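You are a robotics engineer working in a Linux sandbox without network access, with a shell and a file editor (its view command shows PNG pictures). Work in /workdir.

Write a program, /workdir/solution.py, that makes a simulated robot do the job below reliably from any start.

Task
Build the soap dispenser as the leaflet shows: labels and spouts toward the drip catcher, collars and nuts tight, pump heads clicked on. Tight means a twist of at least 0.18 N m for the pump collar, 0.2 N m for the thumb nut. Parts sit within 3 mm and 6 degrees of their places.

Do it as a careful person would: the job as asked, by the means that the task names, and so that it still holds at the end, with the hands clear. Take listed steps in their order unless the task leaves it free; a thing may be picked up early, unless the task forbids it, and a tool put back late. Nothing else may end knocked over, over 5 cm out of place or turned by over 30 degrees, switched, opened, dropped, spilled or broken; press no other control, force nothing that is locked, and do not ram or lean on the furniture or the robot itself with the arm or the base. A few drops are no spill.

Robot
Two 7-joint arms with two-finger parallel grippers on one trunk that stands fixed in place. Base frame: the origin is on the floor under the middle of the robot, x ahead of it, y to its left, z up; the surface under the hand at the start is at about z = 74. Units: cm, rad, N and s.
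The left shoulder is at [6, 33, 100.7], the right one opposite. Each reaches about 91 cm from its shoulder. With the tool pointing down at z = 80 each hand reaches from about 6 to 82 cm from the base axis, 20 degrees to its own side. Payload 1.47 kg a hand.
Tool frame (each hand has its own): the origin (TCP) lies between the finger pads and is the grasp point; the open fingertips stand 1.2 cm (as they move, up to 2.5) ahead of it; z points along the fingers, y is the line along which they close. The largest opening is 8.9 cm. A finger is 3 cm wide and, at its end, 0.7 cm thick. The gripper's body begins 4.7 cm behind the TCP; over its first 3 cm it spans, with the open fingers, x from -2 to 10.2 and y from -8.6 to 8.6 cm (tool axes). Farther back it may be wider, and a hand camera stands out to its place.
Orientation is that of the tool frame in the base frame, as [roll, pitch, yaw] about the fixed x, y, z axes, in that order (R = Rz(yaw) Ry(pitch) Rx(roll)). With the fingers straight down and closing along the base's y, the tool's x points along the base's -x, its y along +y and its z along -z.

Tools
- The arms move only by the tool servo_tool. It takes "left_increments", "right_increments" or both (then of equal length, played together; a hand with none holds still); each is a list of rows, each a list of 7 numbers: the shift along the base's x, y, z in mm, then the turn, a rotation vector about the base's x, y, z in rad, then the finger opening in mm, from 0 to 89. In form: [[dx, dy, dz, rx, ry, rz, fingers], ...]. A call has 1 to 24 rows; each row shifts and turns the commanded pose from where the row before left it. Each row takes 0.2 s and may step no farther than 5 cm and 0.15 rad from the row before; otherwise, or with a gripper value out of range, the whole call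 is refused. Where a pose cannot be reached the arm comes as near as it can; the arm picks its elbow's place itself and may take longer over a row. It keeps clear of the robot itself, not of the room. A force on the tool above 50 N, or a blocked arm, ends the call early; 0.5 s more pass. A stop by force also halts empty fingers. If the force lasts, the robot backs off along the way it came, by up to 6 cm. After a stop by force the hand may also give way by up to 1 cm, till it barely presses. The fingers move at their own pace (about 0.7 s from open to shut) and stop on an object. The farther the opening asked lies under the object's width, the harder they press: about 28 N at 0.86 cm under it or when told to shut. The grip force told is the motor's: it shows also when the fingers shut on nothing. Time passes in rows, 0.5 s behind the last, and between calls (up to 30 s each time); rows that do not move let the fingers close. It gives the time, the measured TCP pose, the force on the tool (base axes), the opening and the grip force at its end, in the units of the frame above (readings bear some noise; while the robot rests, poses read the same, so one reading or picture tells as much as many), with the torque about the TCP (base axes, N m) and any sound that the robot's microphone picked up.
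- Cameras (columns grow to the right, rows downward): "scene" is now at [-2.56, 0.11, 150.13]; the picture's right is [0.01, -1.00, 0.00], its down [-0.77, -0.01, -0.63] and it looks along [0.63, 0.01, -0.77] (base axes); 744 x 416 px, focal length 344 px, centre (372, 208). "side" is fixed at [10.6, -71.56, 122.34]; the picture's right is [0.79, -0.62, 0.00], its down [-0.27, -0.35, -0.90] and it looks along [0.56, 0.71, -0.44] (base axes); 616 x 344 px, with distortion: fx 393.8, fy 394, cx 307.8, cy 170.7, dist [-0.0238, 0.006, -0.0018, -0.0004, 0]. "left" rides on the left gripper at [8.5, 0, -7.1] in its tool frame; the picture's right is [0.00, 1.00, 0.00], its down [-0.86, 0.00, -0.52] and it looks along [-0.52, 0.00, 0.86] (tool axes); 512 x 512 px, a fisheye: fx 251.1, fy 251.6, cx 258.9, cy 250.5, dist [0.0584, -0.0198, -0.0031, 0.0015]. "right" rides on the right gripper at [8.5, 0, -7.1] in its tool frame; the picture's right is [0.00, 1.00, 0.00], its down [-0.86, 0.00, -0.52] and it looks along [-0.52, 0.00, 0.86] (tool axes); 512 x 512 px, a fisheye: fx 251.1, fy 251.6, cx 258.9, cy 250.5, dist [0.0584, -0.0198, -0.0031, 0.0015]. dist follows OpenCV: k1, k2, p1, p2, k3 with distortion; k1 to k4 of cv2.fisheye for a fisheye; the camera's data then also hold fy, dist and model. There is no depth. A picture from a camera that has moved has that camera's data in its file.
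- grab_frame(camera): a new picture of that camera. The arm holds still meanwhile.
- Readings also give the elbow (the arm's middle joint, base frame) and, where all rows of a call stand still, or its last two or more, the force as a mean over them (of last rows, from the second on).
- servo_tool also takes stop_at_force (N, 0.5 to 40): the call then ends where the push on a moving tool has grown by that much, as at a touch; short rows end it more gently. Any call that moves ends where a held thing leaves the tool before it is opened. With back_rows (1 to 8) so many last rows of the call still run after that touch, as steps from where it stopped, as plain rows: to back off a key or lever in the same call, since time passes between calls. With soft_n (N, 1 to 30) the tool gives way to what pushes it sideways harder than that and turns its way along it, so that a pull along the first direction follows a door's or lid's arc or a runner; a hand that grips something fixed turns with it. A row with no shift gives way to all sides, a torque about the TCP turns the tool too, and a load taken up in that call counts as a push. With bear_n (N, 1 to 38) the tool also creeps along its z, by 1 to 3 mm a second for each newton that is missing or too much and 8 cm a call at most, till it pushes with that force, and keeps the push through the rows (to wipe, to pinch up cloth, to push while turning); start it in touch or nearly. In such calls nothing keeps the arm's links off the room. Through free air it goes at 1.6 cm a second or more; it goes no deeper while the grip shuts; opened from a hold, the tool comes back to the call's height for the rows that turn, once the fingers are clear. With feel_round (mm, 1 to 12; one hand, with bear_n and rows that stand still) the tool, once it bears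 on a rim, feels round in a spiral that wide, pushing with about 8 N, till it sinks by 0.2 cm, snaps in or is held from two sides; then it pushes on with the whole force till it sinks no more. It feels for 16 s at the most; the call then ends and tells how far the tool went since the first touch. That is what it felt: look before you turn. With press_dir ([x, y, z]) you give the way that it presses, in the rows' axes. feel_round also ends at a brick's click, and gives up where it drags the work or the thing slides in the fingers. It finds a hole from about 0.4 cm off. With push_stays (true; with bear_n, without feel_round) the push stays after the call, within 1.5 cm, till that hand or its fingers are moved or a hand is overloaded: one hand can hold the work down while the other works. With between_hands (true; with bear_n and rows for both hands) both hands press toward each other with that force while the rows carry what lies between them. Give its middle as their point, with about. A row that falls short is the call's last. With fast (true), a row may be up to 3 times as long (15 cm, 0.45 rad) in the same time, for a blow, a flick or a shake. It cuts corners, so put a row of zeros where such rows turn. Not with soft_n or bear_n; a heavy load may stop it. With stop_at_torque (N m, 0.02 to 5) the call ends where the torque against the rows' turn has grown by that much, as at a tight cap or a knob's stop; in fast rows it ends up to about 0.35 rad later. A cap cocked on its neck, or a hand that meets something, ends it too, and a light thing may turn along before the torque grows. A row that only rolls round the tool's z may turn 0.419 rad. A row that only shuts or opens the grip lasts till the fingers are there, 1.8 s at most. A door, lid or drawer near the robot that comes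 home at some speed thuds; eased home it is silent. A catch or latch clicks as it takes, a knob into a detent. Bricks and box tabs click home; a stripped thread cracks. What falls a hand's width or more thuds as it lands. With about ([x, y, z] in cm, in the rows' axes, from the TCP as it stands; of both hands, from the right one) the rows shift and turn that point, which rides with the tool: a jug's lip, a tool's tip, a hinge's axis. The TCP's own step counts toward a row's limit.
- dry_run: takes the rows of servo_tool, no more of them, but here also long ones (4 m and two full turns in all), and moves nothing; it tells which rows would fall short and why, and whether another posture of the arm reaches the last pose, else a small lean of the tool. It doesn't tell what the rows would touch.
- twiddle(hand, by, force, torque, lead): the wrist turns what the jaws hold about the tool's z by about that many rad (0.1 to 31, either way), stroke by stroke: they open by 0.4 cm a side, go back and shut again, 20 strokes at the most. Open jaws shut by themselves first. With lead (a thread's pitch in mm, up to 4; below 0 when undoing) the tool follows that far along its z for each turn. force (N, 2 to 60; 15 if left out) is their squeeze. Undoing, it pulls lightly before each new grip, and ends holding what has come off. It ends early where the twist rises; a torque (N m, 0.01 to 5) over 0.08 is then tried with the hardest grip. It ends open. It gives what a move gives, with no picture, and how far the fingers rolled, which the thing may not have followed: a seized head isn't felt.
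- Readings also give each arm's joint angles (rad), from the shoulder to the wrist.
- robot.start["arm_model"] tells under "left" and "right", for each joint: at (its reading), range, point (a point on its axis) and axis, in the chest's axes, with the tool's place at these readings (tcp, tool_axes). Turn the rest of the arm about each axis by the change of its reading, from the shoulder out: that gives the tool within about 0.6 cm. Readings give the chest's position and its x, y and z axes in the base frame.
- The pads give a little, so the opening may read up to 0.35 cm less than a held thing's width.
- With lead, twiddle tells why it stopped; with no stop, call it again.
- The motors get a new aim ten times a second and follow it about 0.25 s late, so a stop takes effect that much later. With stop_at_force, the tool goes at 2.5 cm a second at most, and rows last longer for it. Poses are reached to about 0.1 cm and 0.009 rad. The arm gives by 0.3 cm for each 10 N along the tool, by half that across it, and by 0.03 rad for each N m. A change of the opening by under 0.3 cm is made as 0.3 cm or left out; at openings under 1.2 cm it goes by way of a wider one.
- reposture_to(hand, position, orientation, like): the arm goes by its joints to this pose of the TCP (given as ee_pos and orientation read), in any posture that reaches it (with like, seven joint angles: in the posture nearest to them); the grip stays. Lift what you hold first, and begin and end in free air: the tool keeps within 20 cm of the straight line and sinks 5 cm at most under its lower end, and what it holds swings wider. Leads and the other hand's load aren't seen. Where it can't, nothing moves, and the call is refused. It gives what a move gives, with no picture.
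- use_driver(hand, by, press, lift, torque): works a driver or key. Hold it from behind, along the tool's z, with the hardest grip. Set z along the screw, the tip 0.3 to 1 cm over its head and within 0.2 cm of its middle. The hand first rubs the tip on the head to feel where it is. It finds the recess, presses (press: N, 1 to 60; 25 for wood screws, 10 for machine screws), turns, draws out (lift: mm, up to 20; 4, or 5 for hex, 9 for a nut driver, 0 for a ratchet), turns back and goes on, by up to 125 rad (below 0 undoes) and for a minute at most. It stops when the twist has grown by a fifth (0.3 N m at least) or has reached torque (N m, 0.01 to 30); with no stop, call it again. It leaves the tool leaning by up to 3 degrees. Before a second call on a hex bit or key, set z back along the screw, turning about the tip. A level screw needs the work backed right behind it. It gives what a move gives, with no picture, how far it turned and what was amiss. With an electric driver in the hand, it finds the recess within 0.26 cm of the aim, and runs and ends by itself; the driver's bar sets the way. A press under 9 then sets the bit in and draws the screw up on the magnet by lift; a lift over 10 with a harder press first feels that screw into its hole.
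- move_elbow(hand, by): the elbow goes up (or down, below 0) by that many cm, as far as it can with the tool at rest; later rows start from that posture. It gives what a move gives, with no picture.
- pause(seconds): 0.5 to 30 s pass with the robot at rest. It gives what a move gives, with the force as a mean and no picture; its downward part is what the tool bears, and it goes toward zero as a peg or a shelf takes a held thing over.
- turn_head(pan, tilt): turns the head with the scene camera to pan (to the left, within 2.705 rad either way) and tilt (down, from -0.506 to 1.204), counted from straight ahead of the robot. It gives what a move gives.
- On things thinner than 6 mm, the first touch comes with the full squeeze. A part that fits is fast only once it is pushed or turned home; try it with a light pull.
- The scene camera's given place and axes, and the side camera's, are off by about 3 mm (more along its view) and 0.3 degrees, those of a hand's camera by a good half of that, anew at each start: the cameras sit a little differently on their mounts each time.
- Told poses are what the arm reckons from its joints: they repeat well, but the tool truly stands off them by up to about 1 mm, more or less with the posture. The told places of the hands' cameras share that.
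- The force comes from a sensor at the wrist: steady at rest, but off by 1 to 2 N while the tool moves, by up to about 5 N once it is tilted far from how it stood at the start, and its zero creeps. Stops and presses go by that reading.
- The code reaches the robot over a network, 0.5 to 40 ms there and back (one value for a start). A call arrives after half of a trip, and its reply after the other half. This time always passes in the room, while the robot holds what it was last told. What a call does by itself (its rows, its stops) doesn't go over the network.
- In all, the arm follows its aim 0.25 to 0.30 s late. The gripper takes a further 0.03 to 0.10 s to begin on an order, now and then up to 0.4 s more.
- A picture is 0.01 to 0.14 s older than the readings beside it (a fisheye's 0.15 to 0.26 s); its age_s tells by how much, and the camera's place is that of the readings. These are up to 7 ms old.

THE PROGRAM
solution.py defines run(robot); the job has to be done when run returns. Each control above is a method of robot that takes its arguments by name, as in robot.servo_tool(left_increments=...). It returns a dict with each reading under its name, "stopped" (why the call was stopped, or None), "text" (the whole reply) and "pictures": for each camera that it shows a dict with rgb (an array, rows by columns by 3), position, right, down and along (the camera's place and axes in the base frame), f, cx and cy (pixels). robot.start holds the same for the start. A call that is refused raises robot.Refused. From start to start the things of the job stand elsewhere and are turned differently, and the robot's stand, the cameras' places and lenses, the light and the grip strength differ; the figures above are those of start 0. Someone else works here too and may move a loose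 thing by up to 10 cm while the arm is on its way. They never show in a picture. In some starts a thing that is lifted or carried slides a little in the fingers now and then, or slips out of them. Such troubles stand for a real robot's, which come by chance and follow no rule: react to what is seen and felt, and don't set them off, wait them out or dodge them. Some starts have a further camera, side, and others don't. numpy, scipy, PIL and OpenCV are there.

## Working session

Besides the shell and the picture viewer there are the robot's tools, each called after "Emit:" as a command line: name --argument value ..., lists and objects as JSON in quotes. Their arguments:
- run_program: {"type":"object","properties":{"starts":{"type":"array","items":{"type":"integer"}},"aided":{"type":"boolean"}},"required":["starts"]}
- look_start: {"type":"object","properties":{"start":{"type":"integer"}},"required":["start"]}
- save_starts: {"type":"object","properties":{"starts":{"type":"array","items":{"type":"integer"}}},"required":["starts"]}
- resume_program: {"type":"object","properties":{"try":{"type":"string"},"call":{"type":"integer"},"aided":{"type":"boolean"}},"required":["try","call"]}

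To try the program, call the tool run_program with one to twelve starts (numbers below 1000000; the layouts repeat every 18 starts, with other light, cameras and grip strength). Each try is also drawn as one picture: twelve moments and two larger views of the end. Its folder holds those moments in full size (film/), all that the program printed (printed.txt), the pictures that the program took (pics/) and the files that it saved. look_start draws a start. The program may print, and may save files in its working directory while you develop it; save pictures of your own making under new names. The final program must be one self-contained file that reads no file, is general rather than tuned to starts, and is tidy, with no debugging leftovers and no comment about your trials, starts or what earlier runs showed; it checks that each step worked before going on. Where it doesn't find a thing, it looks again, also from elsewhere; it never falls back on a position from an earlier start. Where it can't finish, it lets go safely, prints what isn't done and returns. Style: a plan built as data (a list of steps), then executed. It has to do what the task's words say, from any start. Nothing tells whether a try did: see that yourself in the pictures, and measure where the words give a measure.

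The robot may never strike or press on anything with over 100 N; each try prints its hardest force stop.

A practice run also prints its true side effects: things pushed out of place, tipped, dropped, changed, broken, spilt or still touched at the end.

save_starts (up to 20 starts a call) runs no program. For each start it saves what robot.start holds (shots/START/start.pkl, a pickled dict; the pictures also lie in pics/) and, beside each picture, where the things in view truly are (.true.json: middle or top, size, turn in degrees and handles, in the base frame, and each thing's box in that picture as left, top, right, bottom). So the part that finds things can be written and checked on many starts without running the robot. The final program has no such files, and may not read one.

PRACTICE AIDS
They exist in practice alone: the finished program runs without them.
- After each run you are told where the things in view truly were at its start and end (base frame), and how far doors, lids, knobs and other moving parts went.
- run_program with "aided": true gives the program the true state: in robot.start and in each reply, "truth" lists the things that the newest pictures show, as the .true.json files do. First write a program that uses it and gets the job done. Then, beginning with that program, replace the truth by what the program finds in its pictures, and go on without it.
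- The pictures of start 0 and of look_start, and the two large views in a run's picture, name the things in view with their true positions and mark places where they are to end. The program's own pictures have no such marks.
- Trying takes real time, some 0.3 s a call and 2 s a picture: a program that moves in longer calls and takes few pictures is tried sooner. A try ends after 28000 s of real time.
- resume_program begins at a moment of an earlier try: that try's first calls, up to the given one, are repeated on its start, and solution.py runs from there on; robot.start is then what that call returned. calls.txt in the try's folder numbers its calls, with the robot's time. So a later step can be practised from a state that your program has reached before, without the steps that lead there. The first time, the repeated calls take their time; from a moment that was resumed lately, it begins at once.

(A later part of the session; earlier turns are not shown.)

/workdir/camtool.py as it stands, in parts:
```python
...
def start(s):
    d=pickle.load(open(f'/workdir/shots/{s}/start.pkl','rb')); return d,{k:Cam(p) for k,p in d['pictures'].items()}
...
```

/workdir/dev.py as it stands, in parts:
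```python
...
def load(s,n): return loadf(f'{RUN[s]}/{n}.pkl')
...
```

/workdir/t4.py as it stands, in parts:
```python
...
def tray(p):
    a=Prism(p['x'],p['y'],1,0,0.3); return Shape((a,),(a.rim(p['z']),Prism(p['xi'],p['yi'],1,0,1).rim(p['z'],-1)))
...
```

View /workdir/v/a.png

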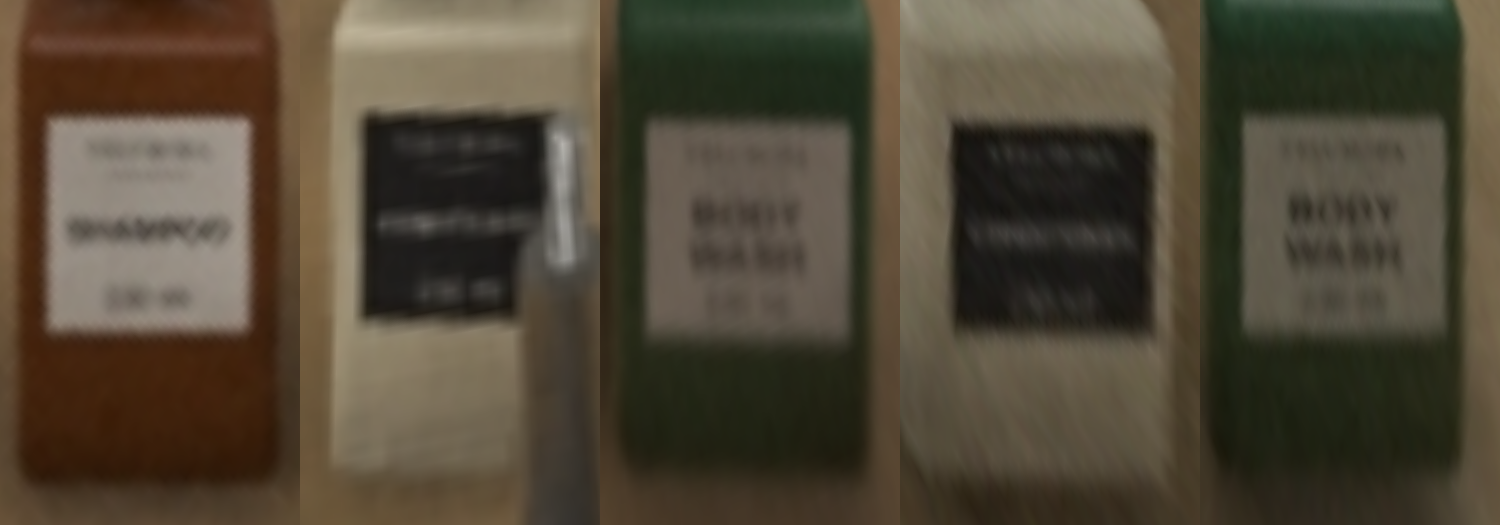

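```bash
cd /workdir; for r in 007 009; do echo == $r; sed -n '/^def run/,$p' runs/${r}_start0/solution.py; done; ls runs/009_start0/pics | wc -l; tail -5 runs/009_start0/calls.txt | cut -c1-200; grep -n -i "twist\|rolled\|snap" runs/00[79]_start0/printed.txt | cut -c1-420 | head -14
```

```text
== 007
def run(robot):
    b=Bot(robot); L,R='left','right'; q=dict(show=False)
    def tw(h,**k): return b.up(robot.twiddle(hand=h,**k),True,h)
    for k,(xy,y,t) in enumerate([((58.8,-34.3),-7,0),((58.6,-27.9),0,9),((58.3,-21.5),7,18)]):
        y0=0; y1=az(R,(70,y)); zz=74.7+0.9*math.sin(D(t))
        p=tcp(xy,zz,y0,t,3.2)
        go(b,R,([*b.pos(R)[:2]-[3,0],95],),([*p[:2],95],tilted(y0,t)),(p+[0,0,4],),g=45,still=3,**q); b.snap(R,f'col{k}a')
        go(b,R,(p,),still=3,**q);  b.snap(R,f'col{k}b')
        grip(b,R,0)
        p=tcp((70,y),zz,y1,t,3.2)+[0,0,86.2-74.4]
        go(b,R,(b.pos(R)+[0,0,17],),(p+[0,0,4.8],tilted(y1,t)),still=3); b.snap(R,f'col{k}c'); tr(b,'collar',R,(70,y))
        go(b,R,(p+[0,0,-1.5],),stop_at_force=5); b.snap(R,f'col{k}d'); tr(b,'collar',R,(70,y))
        h=R
        if k:
            go(b,R,g=45,still=3,**q); go(b,R,(b.pos(R)+[0,0,5],),still=3,**q); b.snap(R,f'col{k}e'); T=tr(b,'collar',R,(70,y))[0]
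            if k==2: go(b,R,([45,-40,100],tilted(0,20)),**q); h=L
            a=az(h,(70,y)); t=2.5 if k==1 else 0
            p=np.array([70,y,T['foot_top_z'][0]+0.9])-lean_R(*tilted(a,t))@[0,0,tip(3.2)-0.6]
            go(b,h,(p+[0,0,4],tilted(a,t+4)),(p,tilted(a,t)),g=45,still=2)
        tw(h,by=3,lead=3,torque=0.25); tr(b,'collar',h,(70,y))
        tw(h,by=25,lead=3,torque=0.25); tr(b,'collar',h,(70,y)); b.snap(h,f'col{k}f')
        go(b,h,(b.pos(h)+[0,0,5],(attitude(b,h)[0],tilted(az(h,(70,y)),8)[1])),still=3); b.snap(h,f'col{k}g')
== 009
def run(robot):
    b=Bot(robot); L,R='left','right'; q=dict(show=False)
    def tw(h,**k):
        rep=b.up(robot.twiddle(hand=h,**k),True,h); b.grip[h]=b.last[h+'_grip_width']*10; return rep
    go(b,L,([55,35,100],tilted(0,15)),**q)
    for k,(xy,y,t) in enumerate([((58.0,-40.0),-12.5,0),((50.0,-40.4),12.5,20)]):
        y0=0; y1=az(R,(70,y)); zz=74.65+0.9*math.sin(D(t))
        p=tcp(xy,zz,y0,t,2.5)
        go(b,R,([*b.pos(R)[:2]-[3,0],95],),([*p[:2],95],tilted(y0,t)),(p+[0,0,4],),g=40,still=3,**q); b.snap(R,f'nut{k}a')
        go(b,R,(p,),still=3,**q);  b.snap(R,f'nut{k}b')
        grip(b,R,0)
        p=tcp((70,y),zz,y1,t,2.5)+[0,0,86.65-74.4]
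        go(b,R,(b.pos(R)+[0,0,18],),(p+[0,0,5.8],tilted(y1,t)),still=3,**q); b.snap(R,f'nut{k}c')
        go(b,R,(p+[0,0,1],),still=3); b.snap(R,f'nut{k}d'); tr(b,'nut',R,(70,y))
        go(b,R,(p+[0,0,-1.5],),step=0.2,stop_at_force=4); b.snap(R,f'nut{k}e'); tr(b,'nut',R,(70,y))
        h=R
        if k:
            go(b,R,g=40,still=3,**q); go(b,R,(b.pos(R)+[0,0,5],),still=3,**q); b.snap(R,f'nut{k}f'); T=tr(b,'nut',R,(70,y))[0]
            go(b,R,([45,-40,100],tilted(0,20)),**q); h=L
            a=az(h,(70,y))
            p=np.array([70,y,T['foot_top_z'][0]+0.25+tip(2.5)])
            go(b,h,(p+[0,0,5],tilted(a,4)),(p,tilted(a,0)),g=40,still=2)
        for i in range(8):
            rep=tw(h,by=6.28,lead=1,torque=0.28); tr(b,'nut',h,(70,y))
            if rep['stopped']: break
        b.snap(h,f'nut{k}g')
        go(b,h,(b.pos(h)+[0,0,5],(attitude(b,h)[0],tilted(az(h,(70,y)),8)[1])),still=3); b.snap(h,f'nut{k}h')
    go(b,L,([55,35,100],tilted(0,15)),**q)
    for k,(c,y,t) in enumerate([((49.8,-34.7),-7,5),((49.6,-28.3),0,14),((49.3,-21.9),7,25)]):
        xy=np.array(c)+2.0*np.array([math.cos(D(2)),math.sin(D(2))])
        zz=74.9+0.9*math.sin(D(t))
        p=tcp(xy,zz,2,t,2.4)
        go(b,R,([*b.pos(R)[:2]-[3,0],97],),([*p[:2],97],tilted(2,t)),(p+[0,0,4],),g=40,still=3,**q); b.snap(R,f'head{k}a')
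        go(b,R,(p,),still=3,**q);  b.snap(R,f'head{k}b')
        grip(b,R,0)
        p=tcp((70,y),zz,0,t,2.4)+[0,0,90.2-74.4]
        go(b,R,(b.pos(R)+[0,0,19],),(p+[0,0,3],tilted(0,t)),still=3); b.snap(R,f'head{k}c')
        go(b,R,(p+[0,0,0.5],),still=3); b.snap(R,f'head{k}d'); tr(b,'head',R,(68,y))
        for f in (4,8,8,8):
            rep=go(b,R,(b.pos(R)+[0,0,-2.4],),step=0.1,stop_at_force=f); tr(b,'head',R,(68,y)); tr(b,'tube',R,(70,y))
            if 'click' in rep['text']: break
        b.snap(R,f'head{k}e')
        go(b,R,g=40,still=3,**q); go(b,R,(b.pos(R)+[0,0,5],),still=3,**q); b.snap(R,f'head{k}f'); tr(b,'head',R,(68,y))
    go(b,R,([45,-40,100],tilted(0,20)),**q)
164
338 958.5 s servo_tool
339 960.1 s servo_tool
340 960.1 s grab_frame
341 960.1 s grab_frame
342 963.7 s servo_tool
runs/007_start0/printed.txt:7:212.2 r p 70.03,-7,88.28 yaw -29.7 lean 0.1,-0.1 F -0.2,-0.2,0.1 T 0.03,-0.02,0 w 4.84 g 0.1 fingers rolled: 3.002 | strokes: 3
runs/007_start0/printed.txt:9:260.7 r p 70.02,-7.03,87.81 yaw 2.2 lean 0.5,-0.2 F 0.1,0.2,0.1 T -0.03,0.01,0 w 4.84 g 0.0 fingers rolled: 9.739 | strokes: 6 | stopped: the twist at the wrist rose to the torque asked for
runs/007_start0/printed.txt:20:297.3 r p 69.6,-0.09,88.4 yaw -24.8 lean 2.6,1.2 F 0.1,0,0 T 0,0.02,0 w 4.84 g 0.0 fingers rolled: 3.002 | strokes: 3
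runs/007_start0/printed.txt:22:346.2 r p 69.49,-0.14,88.91 yaw 8.2 lean 3.3,1.4 F 0.1,0,0.1 T -0.01,0.01,-0.01 w 4.87 g 0.1 fingers rolled: 9.721 | strokes: 6 | stopped: the twist at the wrist rose to the torque asked for
runs/007_start0/printed.txt:32:387.2 l p 70.03,7.04,88.24 yaw -73.8 lean -0,-0.1 F -0.3,0.3,0.2 T -0.04,-0.06,0 w 4.87 g 0.1 fingers rolled: 3.002 | strokes: 3
runs/007_start0/printed.txt:34:435.5 l p 70.02,7,87.72 yaw -45.0 lean 0.3,0.3 F -0.1,0.2,-0.4 T -0.04,-0.01,0 w 4.93 g 0.1 fingers rolled: 9.826 | strokes: 6 | stopped: the twist at the wrist rose to the torque asked for
runs/009_start0/printed.txt:6:514.0 r p 70.01,-12.52,88.63 yaw -162.1 lean -0.1,-0.3 F 0,-0.4,0.4 T 0.06,0,0 w 3.81 g 0.0 fingers rolled: 6.283 | strokes: 3
runs/009_start0/printed.txt:8:541.8 r p 70,-12.53,88.54 yaw -162.2 lean -0.1,-0.1 F 0,-0.2,0.5 T 0.03,0,0 w 3.81 g 0.0 fingers rolled: 6.283 | strokes: 3
runs/009_start0/printed.txt:10:569.6 r p 70.01,-12.54,88.49 yaw -162.1 lean 0.1,0.2 F 0,-0.2,0.4 T 0.04,0,0 w 3.81 g 0.1 fingers rolled: 6.283 | strokes: 3
runs/009_start0/printed.txt:12:597.4 r p 69.97,-12.53,88.43 yaw -161.9 lean 0.3,0.1 F -0.2,-0.4,0.5 T 0.06,-0.03,0 w 3.81 g 0.0 fingers rolled: 6.283 | strokes: 3
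runs/009_start0/printed.txt:14:624.9 r p 70,-12.5,88.34 yaw -161.8 lean 0.6,-0.2 F 0.2,-0.3,0.3 T 0.05,0.01,0 w 3.81 g 0.0 fingers rolled: 6.283 | strokes: 3
runs/009_start0/printed.txt:16:652.8 r p 70.02,-12.5,88.18 yaw -161.6 lean 0.4,-0.5 F -0.3,-0.4,0.4 T 0.07,-0.05,0 w 3.81 g 0.1 fingers rolled: 6.283 | strokes: 3
runs/009_start0/printed.txt:18:673.5 r p 70.1,-12.52,88.23 yaw -3.0 lean 0.3,-0.3 F -0.3,-0.5,0.5 T 0.09,-0.06,0 w 3.84 g 0.1 fingers rolled: 0.175 | strokes: 2 | stopped: the twist at the wrist rose to the torque asked for
runs/009_start0/printed.txt:30:729.6 l p 70.07,12.52,88.72 yaw -17.9 lean 0.2,0.3 F 0,0.5,-0.5 T -0.08,-0.02,0.01 w 3.88 g 0.0 fingers rolled: 6.283 | strokes: 4
```

```bash
cd /workdir; python -c "
import pickle
d=pickle.load(open('runs/012_start2/tray.pkl','rb')); s=d['state']
for k,v in s.items():
    if k!='arm_model': print(k,':',str(v)[:900])
print(s['arm_model']['right']['range']); print({k:v for k,v in d['pic'].items() if k!='rgb'})
"; cat pr.sh
```

```text
stopped : None
text : clock: 46.8
left_ee_pos: [40.0, 46.04, 105.97]
left_orientation: [3.136, -0.349, 0.004]
left_ft_force: [-0.1, 0.2, 0.3]
left_mean force: [-0.04, 0.24, 0.13]
left_torque: [-0.03, 0.01, -0.01]
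left_grip_width: 8.88
left_grip_force: 0.0
left_joint angles: [-0.103, -0.682, -0.269, 2.456, -0.058, 1.021, -0.318]
left_elbow: [-8.62, 32.89, 126.58]
right_ee_pos: [49.2, -31.83, 93.93]
right_orientation: [-3.138, -0.438, 0.028]
right_ft_force: [0.5, 0.3, -0.1]
right_mean force: [0.28, 0.03, -0.09]
right_torque: [-0.05, 0.06, -0.03]
right_grip_width: 8.88
right_grip_force: 0.0
right_joint angles: [0.143, -0.344, -0.124, 2.639, -0.087, 0.407, 0.061]
right_elbow: [1.2, -34.31, 130.01]
right joints allow a turn about the tool's z of: [3.84, -3.84]
chest position: [-0.01, 0.0, 100.69]
chest axes: [[1.0, 0.0, 0.0], [0.0, 1.0, 0.0], [0.0, 0.0, 1.0]]
head pan, tilt: [0.049, 0.878]
clock : 46.8
left_ee_pos : [40.0, 46.04, 105.97]
left_orientation : [3.136, -0.349, 0.004]
left_ft_force : [-0.1, 0.2, 0.3]
left_torque : [-0.03, 0.01, -0.01]
left_grip_width : 8.88
left_grip_force : 0.0
left_joint angles : [-0.103, -0.682, -0.269, 2.456, -0.058, 1.021, -0.318]
left_elbow : [-8.62, 32.89, 126.58]
right_ee_pos : [49.2, -31.83, 93.93]
right_orientation : [-3.138, -0.438, 0.028]
right_ft_force : [0.5, 0.3, -0.1]
right_torque : [-0.05, 0.06, -0.03]
right_grip_width : 8.88
right_grip_force : 0.0
right_joint angles : [0.143, -0.344, -0.124, 2.639, -0.087, 0.407, 0.061]
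right_elbow : [1.2, -34.31, 130.01]
chest position : [-0.01, 0.0, 100.69]
chest axes : [[1.0, 0.0, 0.0], [0.0, 1.0, 0.0], [0.0, 0.0, 1.0]]
head pan, tilt : [0.049, 0.878]
right joints allow a turn about the tool's z of : [3.84, -3.84]
left_mean force : [-0.04, 0.24, 0.13]
right_mean force : [0.28, 0.03, -0.09]
left joints allow a turn about the tool's z of : [3.665, -4.363]
[[-3.05433, 3.05433], [-2.02458, 2.05949], [-3.05433, 3.05433], [-0.05236, 3.15905], [-3.05433, 3.05433], [-1.65806, 3.10669], [-3.05433, 3.05433]]
{'position': array([ 53.83, -31.71, 103.96]), 'right': array([ 0.029 , -0.9996, -0.0024]), 'down': array([-0.994 , -0.0291,  0.1058]), 'along': array([-1.058e-01, -7.000e-04, -9.944e-01]), 'f': 251.1, 'cx': 258.9, 'cy': 250.5, 'fy': 251.6, 'dist': array([ 0.0584, -0.0198, -0.0031,  0.0015]), 'model': 'fisheye', 'age_s': 0.187}
#!/bin/bash
# compact print of the newest (or given) run
d=${1:-$(ls -d runs/* | tail -1)}
sed -e 's/[a-z]* joints allow a turn about the tool.s z of/roll/' -e 's/| orientation: /o/; s/| ee_pos: /p/; s/| ft_force: /F/; s/| mean force: /Fm/; s/| torque: /T/; s/| grip_width: /w /; s/| grip_force: /g /; s/| joint angles: /q/; s/, /,/g; s/clock: //' $d/printed.txt
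```

```bash
cd /workdir; cat runs/01[12]*/log.txt | python -c "
import sys,re
R=[]
for l in sys.stdin:
    j=eval(l[l.index('['):l.index(']')+1]); R.append((j[5],l.strip()))
for r in sorted(R)[:28]: print(r[1])
"; grep -h -o "stopped[^|]*" runs/*/printed.txt | cut -c1-200 | sort | uniq -c; grep -h -i -o "[^|]*out of reach[^|]*" runs/*/printed.txt | cut -c1-260 | head -3;  grep -h -i -o "[^|]*heard[^|]*" runs/*/printed.txt | sort | uniq -c; grep -h "head" -A0 runs/009_start0/printed.txt | head -0; python -c "
import pickle
d=pickle.load(open('shots/3/start.pkl','rb')); print(d['arm_model']['left']['point'][:2],d['arm_model']['right']['point'][:2]); print([k for k in d])"; ls runs/009_start0/pics | tail -6; sed -n '/^def run/,$p' runs/010_start0/solution.py
```

```text
nut 54.5 [0.316, -0.103, -0.494, 2.793, 0.152, 0.098, -0.332] 0.05 0.07
nut 54.1 [-0.061, -0.024, 0.063, 2.717, 0.009, 0.101, -0.009] -0.0 0.08
head 57.4 [0.129, 0.052, -0.079, 2.62, -0.105, 0.12, 0.154] -0.0 0.05
head 58.1 [-0.028, -0.11, 0.302, 2.782, -0.443, 0.14, 0.707] -0.03 0.03
nut 53.4 [0.518, 0.051, -0.581, 2.621, 0.325, 0.141, -0.365] -0.03 0.08
nut 53.1 [0.188, 0.126, -0.225, 2.525, 0.255, 0.15, -0.272] -0.03 0.1
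collar 51.1 [0.19, 0.124, -0.073, 2.522, -0.202, 0.152, 0.314] -0.01 0.02
head 56.9 [-0.689, -0.281, 1.124, 2.831, 0.71, 0.152, -0.237] -0.25 0.07
nut 53.5 [-0.778, -0.01, 0.585, 2.672, 0.476, 0.157, -0.653] -0.01 0.03
head 55.8 [0.03, -0.003, 0.201, 2.663, -0.513, 0.159, 0.728] -0.0 0.06
collar 49.1 [0.154, 0.155, -0.084, 2.478, -0.073, 0.164, 0.145] -0.01 0.08
nut 52.3 [0.113, 0.096, -0.253, 2.552, 0.443, 0.164, -0.56] -0.02 0.07
head 57.7 [0.154, 0.075, 0.045, 2.571, -0.435, 0.166, 0.618] 0.0 0.07
head 57.0 [0.243, 0.108, -0.07, 2.531, -0.309, 0.169, 0.469] -0.01 0.11
conditioner1 86.2 [0.325, 0.672, 0.079, 1.606, -0.159, 0.171, 0.117] 0.05 0.09
head 57.0 [0.307, -0.056, -0.026, 2.714, -0.625, 0.175, 0.883] 0.0 0.05
collar 50.0 [0.469, 0.195, -0.267, 2.431, -0.098, 0.178, 0.309] -0.05 0.06
head 57.4 [0.208, 0.08, 0.017, 2.562, -0.45, 0.178, 0.66] 0.0 0.04
nut 54.0 [0.265, 0.175, -0.271, 2.456, 0.23, 0.178, -0.213] -0.05 0.04
nut 54.2 [0.101, 0.136, -0.23, 2.498, 0.422, 0.18, -0.524] -0.03 0.06
shampoo1 89.5 [0.213, 0.679, 0.075, 1.592, -0.138, 0.18, 0.098] 0.05 0.03
shampoo1 83.7 [0.15, 0.7, -0.11, 1.56, 0.236, 0.19, -0.169] -0.07 0.05
body1 92.6 [0.476, 0.703, -0.056, 1.55, 0.119, 0.192, -0.086] -0.04 0.04
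conditioner1 89.9 [0.374, 0.703, -0.096, 1.553, 0.199, 0.192, -0.148] -0.06 0.03
conditioner1 92.5 [-0.063, 0.714, 0.024, 1.534, -0.051, 0.195, 0.037] 0.02 0.08
body1 93.5 [0.325, 0.714, 0.063, 1.536, -0.129, 0.199, 0.091] 0.04 0.09
collar 50.7 [0.408, 0.232, -0.199, 2.372, -0.138, 0.199, 0.356] -0.05 0.09
collar 50.2 [-0.794, 0.178, 0.806, 2.505, -0.639, 0.202, 0.593] 0.13 0.08
      7 stopped in row 1 (left hand): force
      1 stopped in row 1 (left hand): the force on the tool changed by as much as was asked; the commanded pose now lies on the row's line, as far along as the tool got
      1 stopped in row 1 (left hand): the force on the tool changed by as much as was asked; the commanded pose now lies on the row's line, as far along as the tool got sw 13
      1 stopped in row 1 (left hand): the force on the tool changed by as much as was asked; the commanded pose now lies on the row's line, as far along as the tool got sw 27
      1 stopped in row 1 (left hand): the force on the tool changed by as much as was asked; the commanded pose now lies on the row's line, as far along as the tool got sw 3
      1 stopped in row 1 (left hand): the force on the tool changed by as much as was asked; the commanded pose now lies on the row's line, as far along as the tool got sw 34
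      1 stopped in row 1 (left hand): the force on the tool changed by as much as was asked; the commanded pose now lies on the row's line, as far along as the tool got sw 39
      1 stopped in row 1 (left hand): the force on the tool passed its limit at 50 N (the readings are from after the stop); the commanded pose is now the measured one sw 11
      1 stopped in row 1 (right hand): force
      1 stopped in row 1 (right hand): the force on the tool changed by as much as was asked; the commanded pose now lies on the row's line, as far along as the tool got sw -21
      1 stopped in row 10 (right hand): force
      2 stopped in row 11 (right hand): force
      1 stopped in row 12 (right hand): force
      4 stopped in row 13 (right hand): force
      1 stopped in row 14 (right hand): force
      2 stopped in row 2 (left hand): force
      1 stopped in row 2 (left hand): the force on the tool changed by as much as was asked; the commanded pose now lies on the row's line, as far along as the tool got sw 11
      6 stopped in row 2 (right hand): force
      1 stopped in row 3 (left hand): the held thing left the tool; the commanded pose is now the measured one sw 11
      3 stopped in row 3 (right hand): force
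      4 stopped in row 8 (right hand): force
      2 stopped in row 9 (right hand): force
      1 stopped', 'text', 'clock', 'chest position', 'chest axes', 'head pan, tilt', 'heard', 'truth', 'pictures']
      1 stopped', 'text', 'clock', 'chest position', 'chest axes', 'head pan, tilt', 'stopped in row 13 (right hand)', 'truth', 'pictures']
      1 stopped', 'text', 'clock', 'chest position', 'chest axes', 'head pan, tilt', 'truth', 'pictures']
      1 stopped', 'text', 'taken', 'truth', 'pictures']
      1 stopped': None, 'clock': 2.0, 'left_ee_pos': [39.96, 35.01, 105.99], 'left_orientation': [-3.138, 0.0, 3.141], 'left_ft_force': [-0.1, 0.1, -0.3], 'left_torque': [0.0, -0.03, 0.0], 'left_grip_width': 
      1 stopped: the grip shut on nothing
      7 stopped: the twist at the wrist rose to the torque asked for
right hand out of reach, approached as far as the arm can: row 2 (row 2: the arm is stretched; short by 1.6 cm and 0.087 rad)
 left hand out of reach, approached as far as the arm can: row 8 (row 8: joint 7 at its end (1 is at the shoulder); short by 0.8 cm and 0.14 rad) 
 left hand out of reach, approached as far as the arm can: row 1 (row 1: joint 7 at its end (1 is at the shoulder); short by 0.1 cm and 0.14 rad) 
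      1 1000.6 r p 69.98,-7.02,92 yaw 0.1 lean 5.8,-0 F -4.5,-1.7,19.7 T 0.02,0.11,-0.02 w 2.39 g 27.7 heard: snap
      1 964.4 r p 69.66,6.93,92.4 yaw 0.2 lean 25.8,0.6 F -1.6,-1.7,15.1 T -0.01,0.15,0 w 2.39 g 27.8 heard: snap
      1 985.2 r p 69.86,0.11,92.19 yaw -0.1 lean 14.6,0 F -3.3,-2.4,16.9 T 0,0.11,0.01 w 2.39 g 27.7 heard: snap
      1 ['stopped', 'text', 'clock', 'chest position', 'chest axes', 'head pan, tilt', 'heard', 'truth', 'pictures']
[[6.0, 33.0, 0.0], [6.0, 33.0, 0.0]] [[6.0, -33.0, 0.0], [6.0, -33.0, 0.0]]
['stopped', 'text', 'clock', 'left_ee_pos', 'left_orientation', 'left_ft_force', 'left_torque', 'left_grip_width', 'left_grip_force', 'left_joint angles', 'left_elbow', 'right_ee_pos', 'right_orientation', 'right_ft_force', 'right_torque', 'right_grip_width', 'right_grip_force', 'right_joint angles', 'right_elbow', 'chest position', 'chest axes', 'head pan, tilt', 'pictures', 'arm_model']
383_right.json
383_right.png
386_right.json
386_right.png
387_right.json
387_right.png
def run(robot):
    b=Bot(robot); L,R='left','right'; q=dict(show=False); b.grip[R]=0
    for f in (12,18,26):
        rep=go(b,R,(b.pos(R)+[0,0,-1.8],),step=0.1,stop_at_force=f); tr(b,'head',R,(68,7)); print([k for k in rep if not k.startswith(('left','right'))])
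        if 'click' in rep['text']: print(rep['text'][-400:])
    go(b,R,(b.pos(R)+[0,0,1.0],),step=0.1,stop_at_force=4);  tr(b,'head',R,(68,7))
    go(b,R,g=40,still=3,**q); go(b,R,(b.pos(R)+[0,0,5],),still=3,**q); b.snap(R,f'head2')
    p=tcp((70,0),74.9+0.9*math.sin(D(14)),0,14,2.4)+[0,0,89.5-74.4]
    go(b,R,(p+[0,0,5],tilted(0,14)),(p,),still=2); grip(b,R,0)
    go(b,R,(b.pos(R)+[0,0,0.6],),step=0.1,stop_at_force=4);  tr(b,'head',R,(68,0))
    for f in (10,14,18,22,28):
        rep=b.rows(R,[[0]*7]*6,True,bear_n=f,press_dir=[0,0,-1]); tr(b,'head',R,(68,0))
        if 'click' in rep['text']: break
    go(b,R,g=40,still=3,**q); go(b,R,(b.pos(R)+[0,0,5],),still=3,**q)
    p=tcp((70,-7),74.9+0.9*math.sin(D(5)),0,5,2.4)+[0,0,89.5-74.4]
    go(b,R,(p+[0,0,5],tilted(0,5)),(p,),still=2); grip(b,R,0)
    rep=go(b,R,(b.pos(R)+[0,0,-2],),step=0.1,stop_at_force=28); tr(b,'head',R,(68,-7))
    rep=b.rows(R,[[0,0,0,0,0,0.02,0]]*5,True); tr(b,'head',R,(68,-7)); tr(b,'tube',R,(70,-7))
    rep=b.rows(R,[[0,0,0,0,0,-0.02,0]]*5,True); tr(b,'head',R,(68,-7))
    go(b,R,g=40,still=3,**q); go(b,R,(b.pos(R)+[0,0,5],),still=3,**q); b.snap(R,f'head0')
    go(b,R,([45,-40,100],tilted(0,20)),**q)
```

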